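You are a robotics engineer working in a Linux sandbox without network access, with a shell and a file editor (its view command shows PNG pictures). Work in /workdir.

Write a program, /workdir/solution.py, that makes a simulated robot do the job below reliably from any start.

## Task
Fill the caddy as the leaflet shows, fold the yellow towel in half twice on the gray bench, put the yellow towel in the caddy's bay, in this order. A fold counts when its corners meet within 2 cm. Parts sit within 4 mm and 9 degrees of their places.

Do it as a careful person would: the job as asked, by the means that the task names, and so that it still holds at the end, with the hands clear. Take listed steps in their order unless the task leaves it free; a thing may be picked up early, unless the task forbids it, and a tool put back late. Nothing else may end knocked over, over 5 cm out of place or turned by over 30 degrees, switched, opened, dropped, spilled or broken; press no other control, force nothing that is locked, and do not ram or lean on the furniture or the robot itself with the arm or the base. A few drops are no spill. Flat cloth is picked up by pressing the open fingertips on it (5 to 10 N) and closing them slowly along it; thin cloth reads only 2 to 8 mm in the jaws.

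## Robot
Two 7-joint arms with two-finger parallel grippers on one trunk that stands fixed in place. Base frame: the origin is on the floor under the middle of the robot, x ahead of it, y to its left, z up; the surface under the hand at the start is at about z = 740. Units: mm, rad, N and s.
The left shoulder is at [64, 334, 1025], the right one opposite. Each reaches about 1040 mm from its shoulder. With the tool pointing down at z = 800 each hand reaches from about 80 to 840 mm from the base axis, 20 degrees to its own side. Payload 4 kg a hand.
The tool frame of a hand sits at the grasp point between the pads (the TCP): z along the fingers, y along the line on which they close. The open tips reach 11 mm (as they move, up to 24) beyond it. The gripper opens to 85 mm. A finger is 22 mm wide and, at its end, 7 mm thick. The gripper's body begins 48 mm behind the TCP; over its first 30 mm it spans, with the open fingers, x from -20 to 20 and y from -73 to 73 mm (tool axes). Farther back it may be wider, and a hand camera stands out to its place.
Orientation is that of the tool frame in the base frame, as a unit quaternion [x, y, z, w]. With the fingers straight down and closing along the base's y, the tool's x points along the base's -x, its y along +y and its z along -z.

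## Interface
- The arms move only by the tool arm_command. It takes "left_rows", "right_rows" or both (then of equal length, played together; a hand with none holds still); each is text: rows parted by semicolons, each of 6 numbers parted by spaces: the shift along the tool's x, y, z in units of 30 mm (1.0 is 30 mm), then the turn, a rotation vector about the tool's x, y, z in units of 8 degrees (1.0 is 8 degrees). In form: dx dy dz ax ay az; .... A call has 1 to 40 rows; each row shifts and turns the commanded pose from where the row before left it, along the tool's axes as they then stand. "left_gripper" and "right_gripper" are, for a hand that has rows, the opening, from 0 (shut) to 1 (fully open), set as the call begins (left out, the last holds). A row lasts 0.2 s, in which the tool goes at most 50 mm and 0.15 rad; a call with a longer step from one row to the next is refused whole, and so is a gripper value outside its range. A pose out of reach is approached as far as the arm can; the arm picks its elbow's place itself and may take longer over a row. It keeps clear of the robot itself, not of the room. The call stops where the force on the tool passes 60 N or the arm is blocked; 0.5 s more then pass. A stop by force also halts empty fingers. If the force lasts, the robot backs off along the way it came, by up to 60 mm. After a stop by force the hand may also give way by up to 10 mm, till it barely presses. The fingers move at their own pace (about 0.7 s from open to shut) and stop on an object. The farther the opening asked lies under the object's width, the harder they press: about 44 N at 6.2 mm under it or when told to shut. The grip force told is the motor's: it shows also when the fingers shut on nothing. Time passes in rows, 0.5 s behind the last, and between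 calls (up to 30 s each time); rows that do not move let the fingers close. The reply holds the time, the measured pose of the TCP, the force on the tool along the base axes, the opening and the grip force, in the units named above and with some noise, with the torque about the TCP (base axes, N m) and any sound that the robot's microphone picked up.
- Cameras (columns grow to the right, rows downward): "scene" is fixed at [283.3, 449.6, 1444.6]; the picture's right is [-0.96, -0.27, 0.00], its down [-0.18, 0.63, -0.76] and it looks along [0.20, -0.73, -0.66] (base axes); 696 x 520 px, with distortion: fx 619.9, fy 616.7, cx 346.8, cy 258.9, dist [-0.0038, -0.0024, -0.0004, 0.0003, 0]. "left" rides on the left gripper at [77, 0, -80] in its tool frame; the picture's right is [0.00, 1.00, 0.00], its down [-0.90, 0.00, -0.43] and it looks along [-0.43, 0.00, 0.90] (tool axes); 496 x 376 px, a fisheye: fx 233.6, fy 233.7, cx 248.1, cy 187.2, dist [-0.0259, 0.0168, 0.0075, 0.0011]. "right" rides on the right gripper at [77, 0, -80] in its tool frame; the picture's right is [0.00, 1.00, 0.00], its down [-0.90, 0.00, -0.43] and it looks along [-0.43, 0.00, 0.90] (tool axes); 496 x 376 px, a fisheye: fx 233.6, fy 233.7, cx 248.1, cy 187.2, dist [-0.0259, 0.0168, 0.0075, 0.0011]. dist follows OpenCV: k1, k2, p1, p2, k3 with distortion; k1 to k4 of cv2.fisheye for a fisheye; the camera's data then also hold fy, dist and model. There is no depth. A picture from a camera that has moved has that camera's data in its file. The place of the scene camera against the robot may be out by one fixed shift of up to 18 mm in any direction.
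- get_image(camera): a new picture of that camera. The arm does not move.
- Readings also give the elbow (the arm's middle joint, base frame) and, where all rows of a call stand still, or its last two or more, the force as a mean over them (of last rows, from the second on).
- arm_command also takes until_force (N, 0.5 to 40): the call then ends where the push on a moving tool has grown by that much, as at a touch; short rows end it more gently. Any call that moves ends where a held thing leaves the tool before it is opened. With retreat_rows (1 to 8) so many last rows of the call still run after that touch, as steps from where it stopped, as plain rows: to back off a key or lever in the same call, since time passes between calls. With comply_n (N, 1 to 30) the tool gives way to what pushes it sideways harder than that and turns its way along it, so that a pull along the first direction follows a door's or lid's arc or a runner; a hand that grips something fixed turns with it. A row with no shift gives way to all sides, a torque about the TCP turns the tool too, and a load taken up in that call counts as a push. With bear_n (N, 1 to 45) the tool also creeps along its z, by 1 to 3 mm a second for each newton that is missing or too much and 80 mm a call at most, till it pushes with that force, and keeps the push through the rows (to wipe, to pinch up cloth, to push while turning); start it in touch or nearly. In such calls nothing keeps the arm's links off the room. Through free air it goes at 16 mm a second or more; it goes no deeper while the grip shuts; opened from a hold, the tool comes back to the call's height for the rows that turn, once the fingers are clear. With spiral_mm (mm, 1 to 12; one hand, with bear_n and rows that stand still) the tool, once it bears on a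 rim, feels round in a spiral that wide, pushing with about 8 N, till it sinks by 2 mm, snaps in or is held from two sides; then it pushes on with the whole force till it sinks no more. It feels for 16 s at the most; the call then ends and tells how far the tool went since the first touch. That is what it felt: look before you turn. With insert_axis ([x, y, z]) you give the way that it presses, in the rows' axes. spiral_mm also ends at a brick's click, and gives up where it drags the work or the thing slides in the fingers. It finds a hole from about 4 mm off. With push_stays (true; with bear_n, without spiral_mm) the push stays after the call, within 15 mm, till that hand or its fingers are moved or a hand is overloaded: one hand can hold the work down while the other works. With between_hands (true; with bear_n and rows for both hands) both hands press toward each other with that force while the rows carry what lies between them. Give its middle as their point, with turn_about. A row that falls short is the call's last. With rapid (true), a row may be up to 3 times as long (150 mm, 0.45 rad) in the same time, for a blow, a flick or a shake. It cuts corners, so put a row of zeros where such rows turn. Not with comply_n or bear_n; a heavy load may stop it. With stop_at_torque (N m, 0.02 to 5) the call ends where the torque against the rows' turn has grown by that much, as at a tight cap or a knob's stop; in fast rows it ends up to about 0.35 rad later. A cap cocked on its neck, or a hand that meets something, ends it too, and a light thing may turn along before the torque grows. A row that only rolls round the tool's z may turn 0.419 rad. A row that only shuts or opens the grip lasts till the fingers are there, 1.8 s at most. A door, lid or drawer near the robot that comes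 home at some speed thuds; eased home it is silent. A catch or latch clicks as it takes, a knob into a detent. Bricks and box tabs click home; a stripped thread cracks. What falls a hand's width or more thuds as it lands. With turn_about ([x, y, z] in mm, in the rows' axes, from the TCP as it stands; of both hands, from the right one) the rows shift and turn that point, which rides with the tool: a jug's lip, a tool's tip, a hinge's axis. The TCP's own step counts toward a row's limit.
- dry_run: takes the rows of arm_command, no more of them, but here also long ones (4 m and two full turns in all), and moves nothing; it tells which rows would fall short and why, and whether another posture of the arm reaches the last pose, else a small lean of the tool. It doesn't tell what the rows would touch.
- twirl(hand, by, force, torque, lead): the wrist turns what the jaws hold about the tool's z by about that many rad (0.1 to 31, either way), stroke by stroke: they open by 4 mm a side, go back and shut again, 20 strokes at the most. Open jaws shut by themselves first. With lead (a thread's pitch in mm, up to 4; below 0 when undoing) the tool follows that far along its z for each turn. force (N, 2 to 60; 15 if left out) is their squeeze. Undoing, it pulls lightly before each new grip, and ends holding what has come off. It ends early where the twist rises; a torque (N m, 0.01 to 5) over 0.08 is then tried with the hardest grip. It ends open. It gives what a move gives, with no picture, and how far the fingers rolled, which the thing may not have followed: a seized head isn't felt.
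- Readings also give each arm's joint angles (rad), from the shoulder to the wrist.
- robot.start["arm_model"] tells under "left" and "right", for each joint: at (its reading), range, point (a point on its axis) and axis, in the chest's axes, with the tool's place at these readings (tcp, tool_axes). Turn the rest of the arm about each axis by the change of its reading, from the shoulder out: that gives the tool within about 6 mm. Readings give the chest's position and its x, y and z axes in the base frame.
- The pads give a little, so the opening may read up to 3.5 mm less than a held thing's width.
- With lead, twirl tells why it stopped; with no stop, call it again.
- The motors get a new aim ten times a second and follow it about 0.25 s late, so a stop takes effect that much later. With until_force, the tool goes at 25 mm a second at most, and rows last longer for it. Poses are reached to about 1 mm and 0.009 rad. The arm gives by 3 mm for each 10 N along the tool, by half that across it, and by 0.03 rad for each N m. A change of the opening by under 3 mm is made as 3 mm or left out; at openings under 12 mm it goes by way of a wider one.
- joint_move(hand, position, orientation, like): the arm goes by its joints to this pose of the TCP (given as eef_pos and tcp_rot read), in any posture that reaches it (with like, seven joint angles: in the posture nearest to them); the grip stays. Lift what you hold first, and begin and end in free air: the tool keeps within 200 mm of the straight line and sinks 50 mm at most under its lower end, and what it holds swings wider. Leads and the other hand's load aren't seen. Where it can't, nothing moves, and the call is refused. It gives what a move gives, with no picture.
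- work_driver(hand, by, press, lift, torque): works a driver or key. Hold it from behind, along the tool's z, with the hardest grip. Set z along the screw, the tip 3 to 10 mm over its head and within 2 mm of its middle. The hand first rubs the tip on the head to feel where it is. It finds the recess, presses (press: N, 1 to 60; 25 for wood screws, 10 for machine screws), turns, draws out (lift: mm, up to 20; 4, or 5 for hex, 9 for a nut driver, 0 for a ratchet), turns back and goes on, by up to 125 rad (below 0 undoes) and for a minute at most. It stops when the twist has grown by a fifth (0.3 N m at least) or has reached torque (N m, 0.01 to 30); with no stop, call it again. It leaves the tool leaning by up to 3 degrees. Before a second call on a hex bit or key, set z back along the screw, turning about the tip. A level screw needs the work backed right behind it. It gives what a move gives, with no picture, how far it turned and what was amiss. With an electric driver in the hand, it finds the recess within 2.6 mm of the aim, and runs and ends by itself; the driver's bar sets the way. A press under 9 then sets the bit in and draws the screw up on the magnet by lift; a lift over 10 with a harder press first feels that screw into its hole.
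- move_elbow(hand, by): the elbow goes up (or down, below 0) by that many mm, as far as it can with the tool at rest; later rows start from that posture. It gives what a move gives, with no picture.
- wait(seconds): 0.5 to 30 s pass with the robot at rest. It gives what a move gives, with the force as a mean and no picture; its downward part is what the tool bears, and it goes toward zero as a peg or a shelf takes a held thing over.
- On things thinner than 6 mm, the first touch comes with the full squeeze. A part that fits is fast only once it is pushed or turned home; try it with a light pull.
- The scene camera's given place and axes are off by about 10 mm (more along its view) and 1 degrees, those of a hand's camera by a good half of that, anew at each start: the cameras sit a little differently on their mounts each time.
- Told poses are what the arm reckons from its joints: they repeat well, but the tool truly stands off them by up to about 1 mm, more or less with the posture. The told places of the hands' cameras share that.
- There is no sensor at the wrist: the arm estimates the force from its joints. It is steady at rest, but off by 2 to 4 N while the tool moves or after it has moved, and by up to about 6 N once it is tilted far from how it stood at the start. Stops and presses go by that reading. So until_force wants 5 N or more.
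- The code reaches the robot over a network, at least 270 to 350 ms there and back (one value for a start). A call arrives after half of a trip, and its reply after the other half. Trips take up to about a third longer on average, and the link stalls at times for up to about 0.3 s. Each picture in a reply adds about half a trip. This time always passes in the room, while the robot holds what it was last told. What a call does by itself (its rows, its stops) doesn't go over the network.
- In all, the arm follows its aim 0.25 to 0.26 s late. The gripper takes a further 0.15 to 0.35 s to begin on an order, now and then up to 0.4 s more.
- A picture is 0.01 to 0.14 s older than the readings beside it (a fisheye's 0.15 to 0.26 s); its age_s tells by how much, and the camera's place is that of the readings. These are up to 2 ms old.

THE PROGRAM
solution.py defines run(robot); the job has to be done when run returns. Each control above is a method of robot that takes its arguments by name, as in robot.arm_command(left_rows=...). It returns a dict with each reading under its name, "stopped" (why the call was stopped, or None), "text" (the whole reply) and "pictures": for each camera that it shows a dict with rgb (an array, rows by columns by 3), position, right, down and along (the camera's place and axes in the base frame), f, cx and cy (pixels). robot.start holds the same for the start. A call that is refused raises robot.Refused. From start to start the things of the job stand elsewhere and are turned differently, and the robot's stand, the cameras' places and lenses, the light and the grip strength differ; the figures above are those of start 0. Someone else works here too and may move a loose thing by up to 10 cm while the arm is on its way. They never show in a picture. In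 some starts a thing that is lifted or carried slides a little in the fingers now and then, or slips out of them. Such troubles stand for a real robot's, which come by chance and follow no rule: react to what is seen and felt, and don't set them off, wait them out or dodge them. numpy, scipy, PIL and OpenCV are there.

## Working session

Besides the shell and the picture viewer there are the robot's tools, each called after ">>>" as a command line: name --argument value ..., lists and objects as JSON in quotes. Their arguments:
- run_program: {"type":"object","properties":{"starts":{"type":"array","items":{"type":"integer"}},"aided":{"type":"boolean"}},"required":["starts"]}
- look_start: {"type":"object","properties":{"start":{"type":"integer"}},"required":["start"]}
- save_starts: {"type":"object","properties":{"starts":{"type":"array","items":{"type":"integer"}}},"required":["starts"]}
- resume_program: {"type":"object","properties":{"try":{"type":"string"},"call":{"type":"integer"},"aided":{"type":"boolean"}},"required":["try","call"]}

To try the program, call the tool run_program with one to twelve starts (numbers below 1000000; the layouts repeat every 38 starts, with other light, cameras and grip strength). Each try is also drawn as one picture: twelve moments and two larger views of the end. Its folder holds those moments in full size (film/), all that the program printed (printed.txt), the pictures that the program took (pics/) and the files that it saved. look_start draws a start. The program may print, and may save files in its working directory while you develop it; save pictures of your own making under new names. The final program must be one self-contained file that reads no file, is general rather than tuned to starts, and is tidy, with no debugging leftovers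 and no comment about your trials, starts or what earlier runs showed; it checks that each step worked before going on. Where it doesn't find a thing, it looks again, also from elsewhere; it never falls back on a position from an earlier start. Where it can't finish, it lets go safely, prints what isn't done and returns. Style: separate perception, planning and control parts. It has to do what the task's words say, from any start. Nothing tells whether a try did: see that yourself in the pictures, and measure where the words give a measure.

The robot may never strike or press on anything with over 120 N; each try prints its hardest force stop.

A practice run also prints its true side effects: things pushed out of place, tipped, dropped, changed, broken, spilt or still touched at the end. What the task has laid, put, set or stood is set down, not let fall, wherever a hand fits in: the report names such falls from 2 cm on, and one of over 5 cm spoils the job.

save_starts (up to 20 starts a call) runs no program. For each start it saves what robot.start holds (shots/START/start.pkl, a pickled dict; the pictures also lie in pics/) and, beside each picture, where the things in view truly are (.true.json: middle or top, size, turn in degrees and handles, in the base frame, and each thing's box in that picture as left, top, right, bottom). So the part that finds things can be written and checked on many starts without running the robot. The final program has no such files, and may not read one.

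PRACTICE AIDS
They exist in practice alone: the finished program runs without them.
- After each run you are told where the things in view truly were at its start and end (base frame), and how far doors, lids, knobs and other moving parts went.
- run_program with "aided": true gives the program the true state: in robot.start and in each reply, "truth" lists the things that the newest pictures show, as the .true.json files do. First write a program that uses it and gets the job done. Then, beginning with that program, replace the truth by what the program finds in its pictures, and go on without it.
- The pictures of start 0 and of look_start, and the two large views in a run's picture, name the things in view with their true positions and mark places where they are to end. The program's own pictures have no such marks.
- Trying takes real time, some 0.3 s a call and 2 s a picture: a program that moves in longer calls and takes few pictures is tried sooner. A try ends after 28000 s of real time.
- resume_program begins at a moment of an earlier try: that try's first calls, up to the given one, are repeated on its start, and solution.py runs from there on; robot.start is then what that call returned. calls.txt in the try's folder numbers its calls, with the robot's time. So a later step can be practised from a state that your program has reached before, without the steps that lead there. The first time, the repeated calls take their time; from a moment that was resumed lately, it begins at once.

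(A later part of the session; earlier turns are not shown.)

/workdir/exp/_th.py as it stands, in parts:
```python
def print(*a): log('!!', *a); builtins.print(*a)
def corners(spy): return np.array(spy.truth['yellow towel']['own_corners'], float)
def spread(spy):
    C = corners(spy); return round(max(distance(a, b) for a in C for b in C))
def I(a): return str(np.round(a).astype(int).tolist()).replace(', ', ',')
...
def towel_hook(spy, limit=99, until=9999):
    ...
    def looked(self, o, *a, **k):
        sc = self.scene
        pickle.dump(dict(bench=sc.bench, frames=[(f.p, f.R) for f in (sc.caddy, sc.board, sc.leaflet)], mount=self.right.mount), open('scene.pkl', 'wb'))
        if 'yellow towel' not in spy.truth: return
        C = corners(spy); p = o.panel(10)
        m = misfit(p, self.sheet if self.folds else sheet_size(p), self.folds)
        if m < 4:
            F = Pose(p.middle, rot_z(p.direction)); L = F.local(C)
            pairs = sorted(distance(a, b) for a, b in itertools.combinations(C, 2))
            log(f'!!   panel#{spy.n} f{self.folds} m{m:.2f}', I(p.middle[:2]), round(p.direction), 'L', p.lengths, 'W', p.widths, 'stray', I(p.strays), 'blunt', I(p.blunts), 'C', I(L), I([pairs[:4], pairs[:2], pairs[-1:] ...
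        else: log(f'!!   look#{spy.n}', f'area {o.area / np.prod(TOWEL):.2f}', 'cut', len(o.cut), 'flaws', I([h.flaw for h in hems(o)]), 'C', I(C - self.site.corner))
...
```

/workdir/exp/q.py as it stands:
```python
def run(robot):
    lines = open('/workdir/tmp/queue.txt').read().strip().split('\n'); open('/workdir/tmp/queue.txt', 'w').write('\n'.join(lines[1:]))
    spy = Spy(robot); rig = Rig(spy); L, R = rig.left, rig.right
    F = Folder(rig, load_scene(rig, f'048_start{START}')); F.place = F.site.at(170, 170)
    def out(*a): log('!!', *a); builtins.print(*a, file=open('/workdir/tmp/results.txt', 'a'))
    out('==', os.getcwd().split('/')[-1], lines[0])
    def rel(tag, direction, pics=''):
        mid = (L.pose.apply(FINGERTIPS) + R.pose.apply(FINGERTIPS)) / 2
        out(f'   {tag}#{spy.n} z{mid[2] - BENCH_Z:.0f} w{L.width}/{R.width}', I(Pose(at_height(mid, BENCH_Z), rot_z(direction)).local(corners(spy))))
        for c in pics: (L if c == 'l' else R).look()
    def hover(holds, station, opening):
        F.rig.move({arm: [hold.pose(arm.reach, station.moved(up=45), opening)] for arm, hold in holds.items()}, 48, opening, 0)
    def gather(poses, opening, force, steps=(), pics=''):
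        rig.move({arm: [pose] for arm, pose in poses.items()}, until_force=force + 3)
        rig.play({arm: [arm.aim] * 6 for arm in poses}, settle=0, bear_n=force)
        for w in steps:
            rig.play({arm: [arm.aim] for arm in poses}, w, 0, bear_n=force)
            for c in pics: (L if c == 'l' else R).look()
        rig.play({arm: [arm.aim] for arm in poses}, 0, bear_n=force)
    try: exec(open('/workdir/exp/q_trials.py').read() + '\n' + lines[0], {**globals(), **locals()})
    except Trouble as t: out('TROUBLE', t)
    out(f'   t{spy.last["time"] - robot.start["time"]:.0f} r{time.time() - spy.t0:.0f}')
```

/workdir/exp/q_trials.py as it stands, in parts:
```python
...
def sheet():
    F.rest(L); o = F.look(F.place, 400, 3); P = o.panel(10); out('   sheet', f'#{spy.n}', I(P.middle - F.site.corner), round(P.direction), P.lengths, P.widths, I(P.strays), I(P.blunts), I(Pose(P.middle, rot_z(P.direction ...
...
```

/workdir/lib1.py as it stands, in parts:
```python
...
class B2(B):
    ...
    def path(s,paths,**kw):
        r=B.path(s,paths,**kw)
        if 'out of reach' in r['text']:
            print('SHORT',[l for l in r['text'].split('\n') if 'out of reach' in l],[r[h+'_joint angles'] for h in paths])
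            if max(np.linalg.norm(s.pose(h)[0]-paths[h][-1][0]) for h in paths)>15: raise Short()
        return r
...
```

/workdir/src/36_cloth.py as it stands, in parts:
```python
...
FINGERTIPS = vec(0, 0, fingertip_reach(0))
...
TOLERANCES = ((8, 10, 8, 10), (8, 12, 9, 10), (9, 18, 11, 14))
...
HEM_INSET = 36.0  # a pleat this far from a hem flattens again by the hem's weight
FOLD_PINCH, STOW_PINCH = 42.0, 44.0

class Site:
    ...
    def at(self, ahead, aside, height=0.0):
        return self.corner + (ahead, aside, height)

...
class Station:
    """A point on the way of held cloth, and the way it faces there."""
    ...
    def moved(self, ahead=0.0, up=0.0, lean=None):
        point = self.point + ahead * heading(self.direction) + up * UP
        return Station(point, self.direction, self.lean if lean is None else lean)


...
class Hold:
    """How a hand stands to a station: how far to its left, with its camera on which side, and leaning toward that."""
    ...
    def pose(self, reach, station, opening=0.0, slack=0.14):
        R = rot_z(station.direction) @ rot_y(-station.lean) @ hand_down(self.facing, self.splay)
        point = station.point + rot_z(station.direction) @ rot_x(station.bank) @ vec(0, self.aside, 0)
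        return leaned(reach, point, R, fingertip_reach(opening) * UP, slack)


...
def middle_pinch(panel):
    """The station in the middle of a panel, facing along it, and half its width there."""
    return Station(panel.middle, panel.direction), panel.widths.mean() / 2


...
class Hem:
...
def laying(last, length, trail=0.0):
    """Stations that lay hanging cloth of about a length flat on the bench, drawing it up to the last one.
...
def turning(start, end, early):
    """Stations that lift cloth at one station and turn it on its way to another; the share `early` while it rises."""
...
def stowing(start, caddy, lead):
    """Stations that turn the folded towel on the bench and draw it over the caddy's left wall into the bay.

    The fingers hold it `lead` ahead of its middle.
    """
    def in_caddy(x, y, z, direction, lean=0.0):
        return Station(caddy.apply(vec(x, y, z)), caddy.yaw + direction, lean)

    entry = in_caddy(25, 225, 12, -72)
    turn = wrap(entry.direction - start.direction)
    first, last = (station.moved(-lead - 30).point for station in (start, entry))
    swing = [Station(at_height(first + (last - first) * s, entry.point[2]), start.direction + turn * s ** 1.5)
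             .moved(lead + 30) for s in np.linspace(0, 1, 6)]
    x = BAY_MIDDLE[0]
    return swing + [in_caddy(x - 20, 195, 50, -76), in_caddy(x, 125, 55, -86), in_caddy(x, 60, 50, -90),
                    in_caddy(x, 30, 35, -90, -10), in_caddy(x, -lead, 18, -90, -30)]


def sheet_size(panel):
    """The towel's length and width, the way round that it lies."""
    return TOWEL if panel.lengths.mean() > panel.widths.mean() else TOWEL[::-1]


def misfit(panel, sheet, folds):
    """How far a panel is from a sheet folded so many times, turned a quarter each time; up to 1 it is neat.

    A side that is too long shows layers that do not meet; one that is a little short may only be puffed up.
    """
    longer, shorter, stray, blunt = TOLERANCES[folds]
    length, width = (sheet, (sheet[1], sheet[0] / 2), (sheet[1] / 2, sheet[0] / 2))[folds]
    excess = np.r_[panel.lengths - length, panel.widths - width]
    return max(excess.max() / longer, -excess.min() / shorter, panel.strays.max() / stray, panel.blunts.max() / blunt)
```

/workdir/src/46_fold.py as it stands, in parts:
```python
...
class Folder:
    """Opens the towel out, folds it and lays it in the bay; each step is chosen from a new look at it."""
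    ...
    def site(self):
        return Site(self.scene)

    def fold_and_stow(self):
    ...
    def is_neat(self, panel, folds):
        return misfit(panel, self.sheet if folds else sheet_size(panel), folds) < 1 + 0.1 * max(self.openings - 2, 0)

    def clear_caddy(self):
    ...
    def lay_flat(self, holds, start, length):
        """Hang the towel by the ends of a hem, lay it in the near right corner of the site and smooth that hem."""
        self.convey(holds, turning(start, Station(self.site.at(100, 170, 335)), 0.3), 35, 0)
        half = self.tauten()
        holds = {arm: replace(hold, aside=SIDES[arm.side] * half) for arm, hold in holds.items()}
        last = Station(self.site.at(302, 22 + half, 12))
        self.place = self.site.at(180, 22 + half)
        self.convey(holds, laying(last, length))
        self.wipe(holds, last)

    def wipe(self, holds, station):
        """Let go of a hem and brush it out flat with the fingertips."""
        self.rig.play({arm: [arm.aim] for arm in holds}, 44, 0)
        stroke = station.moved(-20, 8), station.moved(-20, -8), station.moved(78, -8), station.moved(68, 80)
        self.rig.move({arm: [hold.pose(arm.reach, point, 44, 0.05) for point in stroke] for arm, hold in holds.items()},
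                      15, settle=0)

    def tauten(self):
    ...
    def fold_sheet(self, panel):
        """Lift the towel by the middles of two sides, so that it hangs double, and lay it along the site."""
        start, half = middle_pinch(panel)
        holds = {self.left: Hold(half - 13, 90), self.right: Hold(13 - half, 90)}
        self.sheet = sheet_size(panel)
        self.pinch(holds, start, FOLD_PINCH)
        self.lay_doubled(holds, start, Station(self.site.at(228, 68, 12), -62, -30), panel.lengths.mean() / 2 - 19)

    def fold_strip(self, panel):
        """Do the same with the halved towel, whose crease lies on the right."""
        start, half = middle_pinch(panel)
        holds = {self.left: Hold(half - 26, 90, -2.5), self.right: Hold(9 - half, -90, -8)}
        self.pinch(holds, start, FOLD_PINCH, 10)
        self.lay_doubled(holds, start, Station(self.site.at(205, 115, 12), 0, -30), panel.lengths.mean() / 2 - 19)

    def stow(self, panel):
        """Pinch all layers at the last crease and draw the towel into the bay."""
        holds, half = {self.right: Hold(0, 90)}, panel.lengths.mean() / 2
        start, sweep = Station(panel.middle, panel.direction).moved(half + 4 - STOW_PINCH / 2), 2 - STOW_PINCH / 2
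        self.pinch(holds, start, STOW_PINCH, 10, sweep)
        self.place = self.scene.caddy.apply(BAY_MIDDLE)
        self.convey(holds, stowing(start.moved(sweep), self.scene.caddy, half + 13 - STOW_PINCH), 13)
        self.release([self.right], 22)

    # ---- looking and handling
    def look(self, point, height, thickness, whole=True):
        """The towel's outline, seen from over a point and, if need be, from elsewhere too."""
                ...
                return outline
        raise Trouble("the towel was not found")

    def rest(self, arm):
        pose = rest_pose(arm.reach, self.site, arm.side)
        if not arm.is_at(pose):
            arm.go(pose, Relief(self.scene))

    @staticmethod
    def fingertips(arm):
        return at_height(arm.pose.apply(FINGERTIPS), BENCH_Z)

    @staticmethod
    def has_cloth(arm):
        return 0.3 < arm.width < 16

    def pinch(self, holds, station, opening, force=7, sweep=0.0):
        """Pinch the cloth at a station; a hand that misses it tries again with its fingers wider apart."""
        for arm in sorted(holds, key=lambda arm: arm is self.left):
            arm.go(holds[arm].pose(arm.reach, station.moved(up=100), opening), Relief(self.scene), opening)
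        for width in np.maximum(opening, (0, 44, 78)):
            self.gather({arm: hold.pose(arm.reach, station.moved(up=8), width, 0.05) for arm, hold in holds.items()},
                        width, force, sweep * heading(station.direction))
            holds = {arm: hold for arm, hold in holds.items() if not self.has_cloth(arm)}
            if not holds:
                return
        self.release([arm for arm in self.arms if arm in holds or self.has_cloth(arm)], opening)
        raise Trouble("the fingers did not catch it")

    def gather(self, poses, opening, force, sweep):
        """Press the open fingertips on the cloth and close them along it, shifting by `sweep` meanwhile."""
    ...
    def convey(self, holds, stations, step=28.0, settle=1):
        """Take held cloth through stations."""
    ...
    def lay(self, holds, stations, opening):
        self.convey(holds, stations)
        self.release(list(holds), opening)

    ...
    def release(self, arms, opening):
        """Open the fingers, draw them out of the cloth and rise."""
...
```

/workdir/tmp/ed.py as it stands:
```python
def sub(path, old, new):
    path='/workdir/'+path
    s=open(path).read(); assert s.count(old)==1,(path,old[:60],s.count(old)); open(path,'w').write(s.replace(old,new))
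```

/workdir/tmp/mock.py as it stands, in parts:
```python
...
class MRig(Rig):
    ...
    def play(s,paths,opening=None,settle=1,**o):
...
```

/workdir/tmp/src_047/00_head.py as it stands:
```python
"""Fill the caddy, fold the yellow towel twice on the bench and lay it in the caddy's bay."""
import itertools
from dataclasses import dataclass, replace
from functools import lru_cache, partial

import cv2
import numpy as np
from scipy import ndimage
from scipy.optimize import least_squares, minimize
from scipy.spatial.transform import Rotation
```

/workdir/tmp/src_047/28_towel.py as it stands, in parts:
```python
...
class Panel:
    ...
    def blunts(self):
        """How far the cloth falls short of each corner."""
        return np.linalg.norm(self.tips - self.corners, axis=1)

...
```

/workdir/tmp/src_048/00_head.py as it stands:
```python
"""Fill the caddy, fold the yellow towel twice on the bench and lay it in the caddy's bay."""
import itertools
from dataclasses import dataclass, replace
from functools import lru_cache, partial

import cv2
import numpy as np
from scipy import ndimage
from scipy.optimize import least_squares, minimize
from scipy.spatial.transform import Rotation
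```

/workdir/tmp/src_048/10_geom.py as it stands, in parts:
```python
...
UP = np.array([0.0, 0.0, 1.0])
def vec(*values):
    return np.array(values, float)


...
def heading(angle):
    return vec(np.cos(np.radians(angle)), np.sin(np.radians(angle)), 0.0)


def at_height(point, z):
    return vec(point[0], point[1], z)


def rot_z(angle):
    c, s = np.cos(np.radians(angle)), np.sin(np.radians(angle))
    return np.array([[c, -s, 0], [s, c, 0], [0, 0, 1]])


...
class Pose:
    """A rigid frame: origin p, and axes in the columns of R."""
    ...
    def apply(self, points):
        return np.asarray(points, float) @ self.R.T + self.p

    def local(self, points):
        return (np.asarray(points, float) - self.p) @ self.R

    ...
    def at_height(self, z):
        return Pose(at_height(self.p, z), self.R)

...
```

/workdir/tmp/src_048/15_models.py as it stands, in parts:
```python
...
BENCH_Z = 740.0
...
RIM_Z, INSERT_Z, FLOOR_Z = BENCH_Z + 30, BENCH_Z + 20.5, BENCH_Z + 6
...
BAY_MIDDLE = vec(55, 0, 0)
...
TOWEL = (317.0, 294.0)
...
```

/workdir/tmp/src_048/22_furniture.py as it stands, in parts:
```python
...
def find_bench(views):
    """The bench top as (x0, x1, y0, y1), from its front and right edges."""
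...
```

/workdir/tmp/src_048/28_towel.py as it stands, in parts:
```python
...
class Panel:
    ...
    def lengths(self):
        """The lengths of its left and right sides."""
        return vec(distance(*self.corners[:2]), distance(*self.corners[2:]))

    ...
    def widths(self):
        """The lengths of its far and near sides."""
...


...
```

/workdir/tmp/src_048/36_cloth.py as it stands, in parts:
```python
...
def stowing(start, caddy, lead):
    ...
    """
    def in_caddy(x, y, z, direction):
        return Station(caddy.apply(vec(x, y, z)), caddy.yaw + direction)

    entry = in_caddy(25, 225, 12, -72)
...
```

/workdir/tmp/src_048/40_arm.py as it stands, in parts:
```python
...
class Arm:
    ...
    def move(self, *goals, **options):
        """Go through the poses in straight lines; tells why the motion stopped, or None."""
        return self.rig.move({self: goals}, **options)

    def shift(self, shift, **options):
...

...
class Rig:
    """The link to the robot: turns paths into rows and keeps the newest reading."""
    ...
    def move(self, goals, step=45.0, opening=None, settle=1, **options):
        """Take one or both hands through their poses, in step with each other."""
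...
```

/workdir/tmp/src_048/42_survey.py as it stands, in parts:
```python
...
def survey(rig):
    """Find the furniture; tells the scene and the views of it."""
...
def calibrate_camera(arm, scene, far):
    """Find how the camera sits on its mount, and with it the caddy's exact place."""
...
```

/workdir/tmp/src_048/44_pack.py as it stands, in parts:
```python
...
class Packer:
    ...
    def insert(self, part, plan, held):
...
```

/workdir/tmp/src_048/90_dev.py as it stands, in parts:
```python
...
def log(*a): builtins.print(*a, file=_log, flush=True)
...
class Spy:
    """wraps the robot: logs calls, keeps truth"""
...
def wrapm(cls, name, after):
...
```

```bash
cd /workdir; cat src/40_arm.py; cat exp/_fh.py exp/full.py; cat lg.sh; cat tmp/mock.py; tail -30 tmp/results.txt
```

```text
# ============================================================================
# Control: the arms
# ============================================================================

class Trouble(Exception):
    """A step did not work out; the text says which and how."""


class Arm:
    """One arm, its gripper and its camera."""

    def __init__(self, rig, side):
        self.rig, self.side = rig, side
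        start = rig.robot.start
        self.reach = Reach(start["arm_model"][side], np.array(start["chest position"], float))
        self.mount = np.zeros(6)
        self.aim = self.pose  # the pose that the motors were last sent to

    def _read(self, name):
        return self.rig.reading[f"{self.side}_{name}"]

    @property
    def pose(self):
        return Pose(self._read("eef_pos"), Rotation.from_quat(self._read("tcp_rot")).as_matrix())

    @property
    def joints(self):
        return np.array(self._read("joint angles"), float)

    @property
    def force(self):
        return np.array(self._read("wrist_force"), float)

    @property
    def width(self):
        return float(self._read("width"))

    @property
    def grip_force(self):
        return float(self._read("finger_force"))

    def holds(self):
        return self.width > 1 and self.grip_force > 5

    def look(self):
        picture = self.rig.robot.get_image(camera=self.side)["pictures"][self.side]
        return View(picture, self.mount, self.pose, self.width)

    def move(self, *goals, **options):
        """Go through the poses in straight lines; tells why the motion stopped, or None."""
        return self.rig.move({self: goals}, **options)

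    def shift(self, shift, **options):
        return self.move(self.aim.shifted(shift), **options)

    def hold_still(self, rows=1, opening=None, **options):
        return self.rig.play({self: [self.aim] * rows}, opening, 0, **options)

    def set_opening(self, opening):
        self.hold_still(1, opening)

    def go(self, goal, relief, opening=None, load=None):
        """Go to a pose over everything in the relief, with the points of a load in the tool frame."""
        self.raise_elbow()
        for by_joints in (False, True):
            if by_joints:
                self.move(next(overhead_poses(self.reach, self.pose), self.pose), opening=opening)
                self.regroup(next(overhead_poses(self.reach, goal), goal), goal)
            path = route(self.reach, relief, self.aim, goal, self.joints, max(self.width, opening or 0), load,
                         -1.0 if by_joints else -0.03)
            if path:
                self.run(path, opening)
            if self.is_at(goal):
                return
        raise Trouble(f"the {self.side} arm cannot get to a pose")

    def raise_elbow(self):
        shoulder_angle = self.reach.posture([self.pose])[0][0, 1]
        sag = self.reach.shoulder[2] + self.reach.upper * np.cos(shoulder_angle) - self._read("elbow")[2]
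        if sag > 30:
            self.rig.note(self.rig.robot.move_elbow(hand=self.side, by=float(min(sag, 400))))

    def run(self, path, opening=None):
        stopped = self.rig.play({self: path}, opening)
        if stopped:
            raise Trouble(f"the {self.side} arm was stopped on its way: {stopped}")

    def look_at(self, point, camera, relief, facing=None):
        """A view of a point from about a place, or None if the arm can't get one."""
        pose = vantage(self.reach, relief, point, camera, self.joints, facing)
        if pose is None:
            return None
        self.go(pose, relief)
        return self.look()

    def is_at(self, goal, slack=9.0):
        return self.pose.is_near(goal, slack, 0.06)

    def regroup(self, goal, onward=None):
        """Go to a pose by the joints, ending in a posture that is untwisted there or at an onward pose."""
        onward = onward or goal
        like = self.reach.follow(between(onward, goal, 12), self.reach.posture([onward])[0][0])[1]
        try:
            self.rig.note(self.rig.robot.joint_move(
                hand=self.side, position=goal.p.tolist(), like=like.tolist(),
                orientation=Rotation.from_matrix(goal.R).as_quat().tolist()))
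        except self.rig.robot.Refused as refusal:
            raise Trouble(f"the {self.side} arm cannot reach a pose: {refusal}")


def row_text(start, end):
    step = start.inverse() @ end
    return " ".join(f"{x:.5f}" for x in (*step.p / 30, *Rotation.from_matrix(step.R).as_rotvec(degrees=True) / 8))


class Rig:
    """The link to the robot: turns paths into rows and keeps the newest reading."""

    def __init__(self, robot):
        self.robot, self.reading = robot, robot.start
        self.left, self.right = Arm(self, "left"), Arm(self, "right")

    def other(self, arm):
        return self.left if arm is self.right else self.right

    def note(self, reading):
        """Take in a reading. An aim that its arm has not reached is given up; a near one is nudged toward it."""
        self.reading = reading
        for arm in (self.left, self.right):
            near = arm.is_at(arm.aim, 3.0)
            arm.aim = between(arm.aim, arm.pose, 4)[0] if near else arm.pose

    def play(self, paths, opening=None, settle=1, **options):
        """Run dense paths of equal length, one pose a row; tells why the motion stopped, or None."""
        paths = {arm: path + path[-1:] * settle for arm, path in paths.items()}
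        for first in range(0, len(next(iter(paths.values()))), 40):
            for arm, path in paths.items():
                poses = [path[first - 1] if first else arm.aim] + path[first:first + 40]
                options[f"{arm.side}_rows"] = ";".join(row_text(a, b) for a, b in zip(poses, poses[1:]))
                arm.aim = poses[-1]
                if opening is not None:
                    options[f"{arm.side}_gripper"] = float(np.clip(opening / FULL_OPENING, 0, 1))
            self.note(self.robot.arm_command(**options))
            if self.reading["stopped"]:
                return self.reading["stopped"]
        return None

    def move(self, goals, step=45.0, opening=None, settle=1, **options):
        """Take one or both hands through their poses, in step with each other."""
        paths, poses = {arm: [] for arm in goals}, {arm: arm.aim for arm in goals}
        for stage in zip(*goals.values()):
            count = max(rows_needed(poses[arm], goal, step) for arm, goal in zip(goals, stage))
            for arm, goal in zip(goals, stage):
                paths[arm] += between(poses[arm], goal, count)
                poses[arm] = goal
        return self.play(paths, opening, settle, **options)


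def hook(spy):
    def err(part, pose):
        t = spy.truth.get(part.name)
        return f"err{pose.apply(part.middle) - t['centre']} tilt {tilt_of(pose):.1f}/{t['tilt']}" + (f" yaw {wrap(pose.yaw - t['yaw'] - 90, 90):.1f}" if part.turns else '') if t else ''
    def found(tag):
        def after(sc, r, part, *a, **k):
            f = sc.parts.get(part); log('>', tag, part.name, r, f and f'{f.likeness:.2f} ' + err(part, f.pose))
        return after
    for n in ('confirm', 'confirm_in_hole', 'seek'): wrapm(Scene, n, found(n))
    wrapm(Scene, 'finding_in_hole', lambda sc, r, part, v: log('> inhole', part.name, f'{r.likeness:.2f}', err(part, r.pose)))
    wrapm(Scene, 'held_pose', lambda sc, r, part, view, exp: log('> held', 'slid' if distance(r.p, exp.p) > 0.01 else 'same', r.p - exp.p, f'L{likeness(sc.sights(part, [view], view.tool.p), view.tool @ r):.2f}', err(part, view.tool @ r)))
    def cad(sc, r, *a):
        t = spy.truth['green caddy']; log('> caddy', r, np.round(sc.caddy.p[:2], 2).tolist(), f'{sc.caddy.yaw:.2f}', t['centre'], t['yaw'] + 90)
    wrapm(Scene, 'confirm_caddy', cad)
    f = Packer.feel_into_hole
    def lower(self, part, place):
        r = f(self, part, place); log('> lowered', r, self.arm.pose.p - place.p); return r
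    Packer.feel_into_hole = lower
    g = Packer.pick
    def pick(self, part, plan):
        fl = lambda P: f"{wrap(bearing(P.R[:,1])+90):.0f}/{np.degrees(np.arcsin(P.R[2,0])):.0f}"
        log('>> PLAN', part.name, f'{plan.cost:.1f}', (plan.start @ plan.grip.tool).p, fl(plan.start @ plan.grip.tool), '->', (plan.target @ plan.grip.tool).p, fl(plan.target @ plan.grip.tool), plan.grip.opening)
        return g(self, part, plan)
    Packer.pick = pick
job = run
def run(robot):
    spy = Spy(robot); hook(spy); towel_hook(spy, 14, 1300)
    wrapm(Packer, 'fill', lambda s, r: log(f'!! FILLED #{spy.n} t{spy.last["time"]}'))
    try: job(spy)
    except Enough: print('ENOUGH')
    log('!! END spread', spread(spy), f't{spy.last["time"]}')
#!/bin/bash
# lg.sh RUN [pattern]: summary lines of a run's log
d=$(ls -d /workdir/runs/$1* | head -${3:-9}); for r in $d; do echo "== ${r##*/}"; grep -- "${2:-^!!}" $r/log.txt | cut -c1-200; done
import sys; sys.path.insert(0,'/workdir')
from dev import *
def segd(a,b,c,d):
    s=np.linspace(0,1,12)[:,None]; return np.linalg.norm((a+(b-a)*s)[:,None]-(c+(d-c)*s)[None],axis=2).min()
def links(reach,pose):
    w=pose.p-reach.hand*pose.R[:,2]; t=w-reach.shoulder; d=min(np.linalg.norm(t),734.9); al=unit(t)
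    rise=np.arccos((reach.upper**2+d*d-reach.fore**2)/(2*reach.upper*d)); e=reach.shoulder+reach.upper*(np.cos(rise)*al+np.sin(rise)*unit(UP-al*al[2]))
    return [(reach.shoulder,e,55),(e,w,50),(w,pose.backed(110).p,46),(pose.backed(110).p,pose.p,20),(pose.apply(vec(40,0,-105)),pose.apply(vec(80,0,-105)),22)]
class Fake(Outline):
    def __init__(s,corners):
        c=np.array(corners); b=np.vstack([np.linspace(p,q,int(distance(p,q)/1.5),endpoint=False) for p,q in zip(c,np.roll(c,-1,0))])
        Outline.__init__(s,b,[])
        assert s.area>0
def rect(c,d,l,w): return Fake([c+rot_z(d)@vec(a*l/2,b*w/2,0) for a,b in ((1,1),(-1,1),(-1,-1),(1,-1))])
class MRig(Rig):
    def __init__(s,st):
        class R: pass
        R.start=st; s.robot=R; s.reading=dict(st); s.left,s.right=Arm(s,'left'),Arm(s,'right'); s.tag=''; s.stats={}
        for a in (s.left,s.right): s.put(a,PARKED[a.side],a.reach.posture([PARKED[a.side]])[0][0]); s.reading[a.side+'_finger_force']=40; s.reading[a.side+'_width']=3
    def put(s,a,p,q):
        s.reading.update({a.side+'_eef_pos':p.p,a.side+'_tcp_rot':Rotation.from_matrix(p.R).as_quat(),a.side+'_joint angles':q,a.side+'_elbow':[0,0,2000]}); a.aim=p
    def play(s,paths,opening=None,settle=1,**o):
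        st=s.stats.setdefault(s.tag,[9,999,0,0]); n=len(next(iter(paths.values()))); st[3]+=0.2*(n+settle)+1
        if o.get('until_force')==6: n=max(1,n//3)
        for k in range(n):
            for a,path in paths.items():
                sl,q=a.reach.follow([path[k]],a.joints); old=st[0]; st[0]=min(st[0],sl); s.put(a,path[k],q)
                if sl<0<=old: print('  SLACK',s.tag,sys._getframe(2).f_code.co_name,sys._getframe(3).f_code.co_name,a.side,k,n,path[k].p,path[k].R[:,2],round(path[k].yaw),q)
                if 'bear_n' in o: st[2]=max(st[2],np.degrees(np.arccos(-path[k].R[2,2])))
            oc=st[1]
            if k%2==0: st[1]=min(st[1],min(segd(a,b,c,d)-r-r2 for a,b,r in links(s.left.reach,s.left.aim) for c,d,r2 in links(s.right.reach,s.right.aim)))
            if st[1]<10<=oc: print('  CLEAR',s.tag,sys._getframe(2).f_code.co_name,k,n,s.left.aim.p,s.left.aim.R[:,2],s.right.aim.p,s.right.aim.R[:,2])
Arm.look=lambda s:None
def regroup(s,goal,onward=None): print('REGROUP',s.side,s.rig.tag); s.rig.put(s,goal,s.reach.posture([goal])[0][0])
Arm.regroup=regroup
Q=[]
LL=[]
import dev; dev.hanging_tip=lambda v,top,b: top-vec(20,10,LL.pop()); dev.find_towel=lambda *a: Q.pop(0)()
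def sim(i,swap=False):
    rig=MRig(pickle.load(open(f'shots/{i}/start.pkl','rb'))); be=bench_true(i); C=caddy_true(i)
    if i==21: be=(395,1175,-810,570)
    if i==24: be=(245,1025,-910,470)
    sc=Scene(be,C,Pose([500,-700,740]),Pose([be[0]+570,be[2]+690,740])); F=Folder(rig,sc); S=F.site
    A,B=TOWEL[::-1] if not swap else TOWEL
    tw=at_height(truth0(i)['yellow towel']['centre'],740)
    rig.tag='fetch'; Q[:]=[lambda:rect(tw,30,150,150)]; F.fetch()
    for tag,shape in (('openR',[S.at(330,60),S.at(240,210),S.at(110,200),S.at(170,70)]),('openL',[S.at(330,160),S.at(240,410),S.at(110,200),S.at(170,170)])):
        rig.tag=tag; F.rest(F.left); Q[:]=[lambda:Fake([S.at(290,390),S.at(80,180),S.at(290,0)])]; LL[:]=[380,100,100,300,100,100]
        F.openings=0; F.open_out(Fake(shape))
    for k in range(2):
        rig.tag='relay'+'NRF'[k]; Q[:]=[lambda:0]*9; Q[0]=lambda:rect(F.place,0,A,B); F.rest(F.left); o=F.look(F.place,400,3); F.lay_anew(list(hems(o))[k])
    for tag,d,l,w in (('fold1',0,A,B),('fold2',28,B,A/2),('stow',0,B/2,A/2),('end',-90,B/2,A/2)):
        rig.tag=tag; Q[0]=lambda:rect(F.place,d,l,w); F.advance()
    print(i,S.corner[:2].round(),' '.join(f'{k} {v[0]:.2f}/{v[1]:.0f}/{v[2]:.0f}' for k,v in rig.stats.items()), [round(v[3]) for v in rig.stats.values()] if i==3 else '')
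for f in [0]:
    dev.watch_caddy=lambda *a:0
    for i in eval(sys.argv[1]): sim(i,len(sys.argv)>2)
== 049_start20 p1(38, 0, 3)
   pinch#5 z2 w2.4/2.8 [[140,146,3],[140,-147,1],[-144,-148,1],[-140,151,1]]
   hang#7 z172 w2.4/2.8 [[12,146,30],[12,-144,28],[4,-149,29],[-2,148,28]]
   t17 r55
== 050_start20 p1(38, 6, 8)
   pinch#5 z2 w2.8/2.4 [[138,144,3],[130,-149,1],[-132,-155,1],[-144,143,1]]
   hang#7 z172 w2.8/2.4 [[10,141,28],[30,-145,52],[7,-150,28],[-9,147,26]]
   t17 r55
== 051_start20 p1(30, 0, 3)
   pinch#5 z1 w2.8/0.8 [[143,149,3],[146,-145,1],[-139,-151,1],[-143,147,1]]
   hang#7 z172 w2.8/0.4 [[-30,188,43],[143,-23,1],[-142,-33,1],[-7,167,31]]
   t17 r50
== 052_start20 p1(30, 6, 8)
   pinch#5 z1 w0.0/1.2 [[150,144,3],[147,-147,1],[-158,-150,1],[-158,149,1]]
   hang#7 z171 w0.0/0.0 [[151,143,3],[150,-146,1],[-159,-149,1],[-159,148,1]]
   t17 r54
== 053_start20 f1(); p2(42, inset=26)
   fold1#14 z100 w16.4/16.4 [[-156,147,3],[-156,-145,2],[-158,-148,4],[-157,149,4]]
   strip #17 [477,57,740] 28 [295.  294.6] [156.7 155.6] [[147,76,3],[-145,78,2],[-147,80,4],[149,78,4]]
   before#20 z47 w42.4/42.4 [[145,88,3],[-147,85,2],[-149,86,4],[147,89,4]]
   pinch#23 z3 w4.4/3.2 [[130,87,3],[-131,82,2],[-134,83,4],[130,88,5]]
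   hang#25 z170 w4.0/3.2 [[-3,84,34],[-7,82,37],[-9,85,41],[2,81,36]]
   released#29 z100 w15.9/15.9 [[-150,87,3],[-151,85,6],[-152,89,7],[-144,86,1]]
   spread 10
   t74 r289
== 055_start20 relay()
   laid#12 z11 w2.4/2.4 [[-264,145,4],[-263,-147,2],[-12,-151,2],[-14,148,3]]
   sheet #18 [181,154,0] 0 [282.6 277.6] [293.1 295.7] [3,3,3,2] [1,1,4,1] [[-142,149,4],[-143,-145,2],[111,-146,4],[118,145,4]]
   t47 r144
```

```bash
cd /workdir; grep -n "CADDY\|BAY\|INSERT_END\|TOWEL" src/15_models.py src/00_head.py src/10_geom.py | head -30; cat tmp/ed.py; sed -n 1,60p src/32_room.py
```

```text
src/15_models.py:12:CADDY_HALF = (156.0, 106.0)
src/15_models.py:15:INSERT_END = -40.0
src/15_models.py:16:BAY_MIDDLE = vec(55, 0, 0)
src/15_models.py:28:TOWEL = (317.0, 294.0)
def sub(path, old, new):
    path='/workdir/'+path
    s=open(path).read(); assert s.count(old)==1,(path,old[:60],s.count(old)); open(path,'w').write(s.replace(old,new))
# ============================================================================
# Planning: room for the hand
# ============================================================================

def box_surface(box, spacing):
    axes = [np.linspace(low, high, int(np.ceil((high - low) / spacing)) + 1) for low, high in np.reshape(box, (3, 2))]
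    points = np.stack(np.meshgrid(*axes, indexing="ij"), axis=-1)
    shell = np.ones(points.shape[:3], bool)
    shell[1:-1, 1:-1, 1:-1] = False
    return points[shell]


@lru_cache(maxsize=None)
def hand_points(opening):
    """Points on the fingers and on the rest of the hand, in the tool frame."""
    boxes = hand_boxes(opening)
    return (np.vstack([box_surface(box, 6) for box in boxes[:4]]),
            np.vstack([box_surface(box, 12) for box in boxes[4:]]))


class Relief:
    """The heights of all things on the bench, widened by several margins. What stays above it is free."""

    MARGINS = (1.0, 4.0, 8.0, 14.0)

    def __init__(self, scene, without=None, extra=()):
        self.grid = Grid(0, 1300, -1200, 800, 2.0)
        top = np.full(self.grid.x.shape, BENCH_Z, np.float32)
        shapes = [*scene.furniture(), *scene.part_shapes(without), *extra]
        for shape in sorted(shapes, key=lambda shape: shape[:, 2].max()):
            fill_hull(top, ((shape[:, :2] - self.grid.origin) / 2)[:, ::-1], float(shape[:, 2].max()))
        walls = (self.grid.x > scene.bench[1] - 15) | (self.grid.y < scene.bench[2] + 15)
        self.tops = [np.where(walls, WALL_TOP, cv2.dilate(top, disc(margin / 2))) for margin in self.MARGINS]

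    def cells(self, points):
        index = np.clip(np.round((points[..., :2] - self.grid.origin) / 2), 0, np.subtract(self.grid.x.shape, 1))
        return tuple(np.moveaxis(index.astype(int), -1, 0))

    def rise(self, poses, points):
        """For each margin and pose: how far points that ride on the pose must go up to be free."""
        p, R = stacked(poses)
        placed = points @ R.transpose(0, 2, 1) + p[:, None]
        cells = self.cells(placed)
        return np.array([(top[cells] - placed[..., 2]).max(axis=1) for top in self.tops])

    def free_spots(self, scene, count=7):
        """Points of flat, bare tops with room round them, the handiest first; none on the towel's side."""
        inner = scene.on_bench(self.grid.points(BENCH_Z), 15) & (self.grid.y < scene.caddy.p[1] + CADDY_HALF[1])
        room = sum(2 * cv2.distanceTransform(np.uint8(inner & (self.tops[0] == level)), cv2.DIST_L2, 3)
                   for level in (BENCH_Z, BOARD_Z, FLOOR_Z))
        away = np.hypot(self.grid.x - HANDY_PLACE[0], self.grid.y - HANDY_PLACE[1])
        score = np.where(room > 45, np.minimum(room, 85) - 0.2 * away, -np.inf)
        for _ in range(count):
            cell = np.unravel_index(score.argmax(), score.shape)
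            yield self.grid.place(*cell, self.tops[0][cell])
            score[np.hypot(self.grid.x - self.grid.x[cell], self.grid.y - self.grid.y[cell]) < 100] = -np.inf


def leg_over(reach, relief, start, goal, now, points):
    """Poses up, across and down to a goal that keep points of the tool frame over everything."""
```

```bash
cd /workdir; sed -n 1,32p src/15_models.py; grep -n "def hand_boxes" -A22 src/15_models.py; grep -n "def fingertip_reach" -A6 src/15_models.py; grep -n "def watch_caddy" -A16 src/*.py
```

```text
# ============================================================================
# Models: the shapes of the things and of the hand
# ============================================================================

BENCH_Z = 740.0
BENCH_SIZE = (780.0, 1380.0)
WALL_TOP = 1500.0
SAFE_Z = 1040.0                # at this height a hand may swing freely
HANDY_PLACE = vec(520, -500)   # where the right hand works most freely

# The caddy's frame stands on the bench in its middle; x points from the insert to the bay.
CADDY_HALF = (156.0, 106.0)
WALL = 6.0
RIM_Z, INSERT_Z, FLOOR_Z = BENCH_Z + 30, BENCH_Z + 20.5, BENCH_Z + 6
INSERT_END = -40.0
BAY_MIDDLE = vec(55, 0, 0)

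# The drying board's frame stands on the bench in its middle; x points to the rack of ribs.
BOARD_HALF = (165.0, 80.0)
BOARD_Z, RACK_Z = BENCH_Z + 9, BENCH_Z + 29
RACK = (38.0, 158.0, -50.0, 50.0)
BRUSH_BLOCK = (-150.0, -120.0, 25.0, 55.0)

# The leaflet's frame stands on the bench under its middle; x points away from the reader.
LEAFLET_HALF = (97.0, 210.0)
LEAFLET_HEIGHT = 265.0

TOWEL = (317.0, 294.0)

SIDES = {"left": 1, "right": -1}
BLADE_LENGTH = 80.0
FULL_OPENING = 85.0
137:def hand_boxes(opening):
138-    """The hand as boxes (x0, x1, y0, y1, z0, z1) in the tool frame; the two pads come first."""
139-    gap, tip = opening / 2, fingertip_reach(opening)
140-    finger = [(-11, 11, gap, gap + 7, tip - 38, tip),
141-              (-7.5, 7.5, gap + 7, gap + 13.5, tip - 38, tip - 6),
142-              (-19, 19, gap, gap + 34, tip - 54, tip - 38),
143-              (-19, 19, min(gap, 22), min(gap + 54, 73), -100, tip - 54)]
144-    boxes = [box for x0, x1, y0, y1, z0, z1 in finger
145-             for box in ((x0, x1, y0, y1, z0, z1), (x0, x1, -y1, -y0, z0, z1))]
146-    return np.array(boxes + [(-19, 19, -45, 45, -100, -48), (-58, -30, -19, 19, -120, -80),
147-                             (35, 98, -17, 17, -125, -84), (30, 80, -48, 48, -175, -136),
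148-                             (-36, 36, -38, 38, -260, -98), (-48, 48, -48, 48, -360, -260)], float)
149-
150-
132:def fingertip_reach(opening):
133-    """How far the fingertips stand beyond the TCP."""
134-    return float(np.sqrt(57.15 ** 2 - (opening / 2 - 5.5) ** 2) - 32.8)
135-
136-
137-def hand_boxes(opening):
138-    """The hand as boxes (x0, x1, y0, y1, z0, z1) in the tool frame; the two pads come first."""
src/42_survey.py:119:def watch_caddy(arm, scene):
src/42_survey.py-120-    """Make sure of the caddy's place."""
src/42_survey.py-121-    if not scene.confirm_caddy(view_caddy(arm, scene, 0, 300)):
src/42_survey.py-122-        find_caddy_again(arm, scene)
src/42_survey.py-123-
src/42_survey.py-124-
```

```bash
cd /workdir; cp -r src tmp/src_055; cat > tmp/e1.py <<'EOF'
import sys; sys.path.insert(0,'/workdir/tmp')
from ed import sub
F='src/46_fold.py'; C='src/36_cloth.py'
sub(F,'''        last = Station(self.site.at(302, 22 + half, 12))
        self.place = self.site.at(180, 22 + half)
        self.convey(holds, laying(last, length))
        self.wipe(holds, last)

    def wipe(self, holds, station):
        """Let go of a hem and brush it out flat with the fingertips."""
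        self.rig.play({arm: [arm.aim] for arm in holds}, 44, 0)
        stroke = station.moved(-20, 8), station.moved(-20, -8), station.moved(78, -8), station.moved(68, 80)
        self.rig.move({arm: [hold.pose(arm.reach, point, 44, 0.05) for point in stroke] for arm, hold in holds.items()},
                      15, settle=0)
''','''        self.place = self.site.at(180, 22 + half)
        self.lay(holds, laying(Station(self.site.at(302, 22 + half, 12), 0, -25), length), 16)
''')
sub(F,'''"""Hang the towel by the ends of a hem, lay it in the near right corner of the site and smooth that hem."""''','''"""Hang the towel by the ends of a hem and lay it in the near right corner of the site."""''')
sub(F,'''        return misfit(panel, self.sheet if folds else sheet_size(panel), folds) < 1 + 0.1 * max(self.openings - 2, 0)
''','''        return misfit(panel, self.sheet, folds) < 1 + 0.1 * max(self.openings - 2, 0)
''')
sub(F,'''        start, half = middle_pinch(panel)
        holds = {self.left: Hold(half - 13, 90), self.right: Hold(13 - half, 90)}
        self.sheet = sheet_size(panel)
        self.pinch(holds, start, FOLD_PINCH)
        self.lay_doubled(holds, start, Station(self.site.at(228, 68, 12), -62, -30), panel.lengths.mean() / 2 - 19)
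''','''        self.sheet = sheet_size(panel)
        start, half = middle_pinch(panel)
        start = start.moved((self.sheet[0] - 2 - panel.lengths.mean()) / 2)
        holds = {self.left: Hold(half - 13, 90), self.right: Hold(13 - half, 90)}
        self.pinch(holds, start, FOLD_PINCH)
        self.lay_doubled(holds, start, Station(self.site.at(228, 68, 12), -62, -30), self.sheet[0] / 2 - 20)
''')
sub(F,'''        self.pinch(holds, start, FOLD_PINCH, 10)
''','''        self.pinch(holds, start, FOLD_PINCH, 15)
''')
sub(F,'''        """Pinch all layers at the last crease and draw the towel into the bay."""
        holds, half = {self.right: Hold(0, 90)}, panel.lengths.mean() / 2
        start, sweep = Station(panel.middle, panel.direction).moved(half + 4 - STOW_PINCH / 2), 2 - STOW_PINCH / 2
        self.pinch(holds, start, STOW_PINCH, 10, sweep)
        self.place = self.scene.caddy.apply(BAY_MIDDLE)
        self.convey(holds, stowing(start.moved(sweep), self.scene.caddy, half + 13 - STOW_PINCH), 13)
        self.release([self.right], 22)
''','''        """Pinch all layers by the last crease, draw the towel into the bay and smooth the pleat out again."""
        arm, lead = self.right, panel.lengths.mean() / 2 - HEM_INSET - 2
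        holds, start = {arm: Hold(0, 90)}, Station(panel.middle, panel.direction).moved(lead)
        self.pinch(holds, start, FOLD_PINCH, 15)
        self.place = self.scene.caddy.apply(BAY_MIDDLE)
        self.convey(holds, stowing(start, self.scene.caddy, lead), 13)
        arm.shift(-20 * UP, until_force=7)
        self.smooth([arm], FOLD_PINCH)
        arm.shift(90 * UP, step=20, settle=0)
''')
sub(F,'''        for width in np.maximum(opening, (0, 44, 78)):
            self.gather({arm: hold.pose(arm.reach, station.moved(up=8), width, 0.05) for arm, hold in holds.items()},
                        width, force, sweep * heading(station.direction))
            holds = {arm: hold for arm, hold in holds.items() if not self.has_cloth(arm)}
            if not holds:
                return
''','''        for width, least in zip(np.maximum(opening, (0, 44, 78)), ((0, 3, 3)[self.folds], 0, 0)):
            self.gather({arm: hold.pose(arm.reach, station.moved(up=8), width, 0.05) for arm, hold in holds.items()},
                        width, force, sweep * heading(station.direction))
            holds = {arm: hold for arm, hold in holds.items() if not self.has_cloth(arm) or arm.width < least}
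            if not holds:
                return
            if any(map(self.has_cloth, holds)):
                self.smooth(holds, width)
''')
sub(F,'''    @staticmethod
    def unjam(arm):''','''    def smooth(self, arms, opening):
        """Draw a pleat out flat by pressing the fingertips down and opening them along the cloth."""
        self.rig.play({arm: [arm.aim] * 3 for arm in arms}, settle=0, bear_n=7)
        self.rig.play({arm: [arm.aim] for arm in arms}, opening, 0, bear_n=7)

    @staticmethod
    def unjam(arm):''')
sub(C,'''    return swing + [in_caddy(x - 20, 195, 50, -76), in_caddy(x, 125, 55, -86), in_caddy(x, 60, 50, -90),
                    in_caddy(x, 30, 35, -90, -10), in_caddy(x, -lead, 18, -90, -30)]''','''    return swing + [in_caddy(x - 20, 195, 60, -76), in_caddy(x, 125, 68, -86), in_caddy(x, 60, 58, -90),
                    in_caddy(x, 10, 38, -90), in_caddy(x, -lead, 20, -90)]''')
sub(C,'''    def in_caddy(x, y, z, direction, lean=0.0):
        return Station(caddy.apply(vec(x, y, z)), caddy.yaw + direction, lean)
''','''    def in_caddy(x, y, z, direction):
        return Station(caddy.apply(vec(x, y, z)), caddy.yaw + direction)
''')
sub(C,'''    return TOWEL if panel.lengths.mean() > panel.widths.mean() else TOWEL[::-1]''','''    return TOWEL if panel.widths.mean() < np.mean(TOWEL) else TOWEL[::-1]''')
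sub(C,'''    A side that is too long shows layers that do not meet; one that is a little short may only be puffed up.
    """
    longer, shorter, stray, blunt = TOLERANCES[folds]
    length, width = (sheet, (sheet[1], sheet[0] / 2), (sheet[1] / 2, sheet[0] / 2))[folds]
''','''    A side that is too long shows layers that do not meet; one that is a little short may only be puffed up.
    An unfolded sheet has the hem by which it was laid turned back; that falls open when it is lifted.
    """
    longer, shorter, stray, blunt = TOLERANCES[folds]
    length, width = (np.subtract(sheet_size(panel), (HEM_INSET, 0)), (sheet[1], sheet[0] / 2),
                     (sheet[1] / 2, sheet[0] / 2))[folds]
''')
sub(C,'FOLD_PINCH, STOW_PINCH = 42.0, 44.0','FOLD_PINCH = 42.0')
EOF
python3 tmp/e1.py
cat > exp/lab4.py <<'EOF'
def run(robot):
    spy = Spy(robot); rig = Rig(spy)
    def rel(self, tag, direction, pic=False):
        mid = (self.left.pose.apply(FINGERTIPS) + self.right.pose.apply(FINGERTIPS)) / 2
        log(f'!!     {tag}#{spy.n} w{self.left.width}/{self.right.width}', I(Pose(at_height(mid, BENCH_Z), rot_z(direction)).local(corners(spy))))
        if pic: self.left.look()
    def lay_doubled(self, holds, start, last, length):
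        stations = laying(last, length, 25)
        self.folds, self.layings = self.folds + 1, 0
        rel(self, 'pinched', start.direction)
        self.convey(holds, turning(start, stations[0], 0) + stations[:5]); rel(self, 'hang', last.direction, True)
        self.place = at_height(last.moved(-length / 2).point, BENCH_Z)
        self.lay(holds, stations[6:], 16)
    Folder.lay_doubled = lay_doubled
    neat = Folder.is_neat
    def lab_neat(self, panel, folds):
        if folds: return misfit(panel, self.sheet, folds) < 1.6
        L, W = sheet_size(panel)
        return neat(self, panel, 0) or (self.layings < 4 and self.openings and np.all((panel.lengths > L - 60) & (panel.lengths < L + 6)) and np.abs(panel.widths - W).max() < 8 and panel.strays[:3].max() < 8 and panel.blunts[1:3].max() < 8)
    Folder.is_neat = lab_neat
    wrapm(Folder, 'smooth', lambda self, r, arms, op: log(f'!!   smoothed#{spy.n}', [a.width for a in arms], spread(spy), I(corners(spy) - self.right.pose.apply(FINGERTIPS))))
    towel_hook(spy, 30, 470)
    try:
        scene, views = survey(rig); folder = Folder(rig, scene)
        calibrate_camera(rig.right, scene, views); scene.bench = find_bench(views); log('> mount', rig.right.mount.round(2).tolist())
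        folder.fold_and_stow(); print('DONE', spread(spy), I(scene.caddy.local(corners(spy))))
        arm = rig.right
        for force, sweep in ((10, 0), (15, -19)):
            if spy.last['time'] > 440: break
            panel = folder.look(folder.place, 270, 16).panel(scene.caddy.yaw - 90)
            holds, start = {arm: Hold(0, 90)}, Station(at_height(panel.middle, FLOOR_Z), panel.direction).moved(panel.lengths.mean() / 2 - 38)
            folder.pinch(holds, start, 42, force, sweep); log('!!   again', force, sweep, spread(spy))
            folder.convey(holds, [start.moved(sweep, 60), start.moved(0, 14)], 13)
            arm.shift(-20 * UP, until_force=7); folder.smooth([arm], 42); arm.shift(90 * UP, step=20); arm.look()
            print('AGAIN', spread(spy), I(scene.caddy.local(corners(spy))))
    except (Trouble, Enough) as t: print('FAILED', t)
EOF
sed -i 's/m = misfit(p, self.sheet if self.folds else sheet_size(p), self.folds)/m = misfit(p, self.sheet, self.folds)/; s/if m < 4:/if m < 5:/' exp/_th.py
sed -i "s/(('fold1',0,A,B)/(('fold1',0,A-36,B)/" tmp/mock.py
./build.sh && timeout 500 python3 tmp/mock.py 21,3,10,13; ./build.sh _th lab4
```

```text
2764 solution.py
21 [395.  68.] fetch 0.15/185/0 openR 0.06/77/4 openL 0.06/77/4 relayN 0.14/145/0 relayR 0.03/55/13 fold1 0.15/58/0 fold2 0.15/44/9 stow 0.10/110/3 end 0.82/533/0 
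3 [345.  83.] fetch 0.14/189/0 openR 0.04/65/2 openL 0.04/65/2 relayN 0.14/145/0 relayR 0.02/71/7 fold1 0.15/68/0 fold2 0.14/42/8 stow 0.15/105/0 end 0.97/537/0 [30, 139, 143, 33, 38, 35, 33, 34, 4]
10 [395. -28.] fetch 0.14/193/0 openR 0.14/88/2 openL 0.14/88/2 relayN 0.14/145/0 relayR 0.00/25/3 fold1 0.14/87/0 fold2 0.14/41/8 stow 0.25/100/0 end 0.88/545/0 
13 [280.  25.] fetch 0.14/164/0 openR 0.13/80/2 openL 0.13/80/2 relayN 0.15/145/0 relayR 0.15/69/0 fold1 0.14/103/0 fold2 0.19/41/8 stow 0.27/90/0 end 0.82/539/0 
2884 solution.py
TWICE run
```

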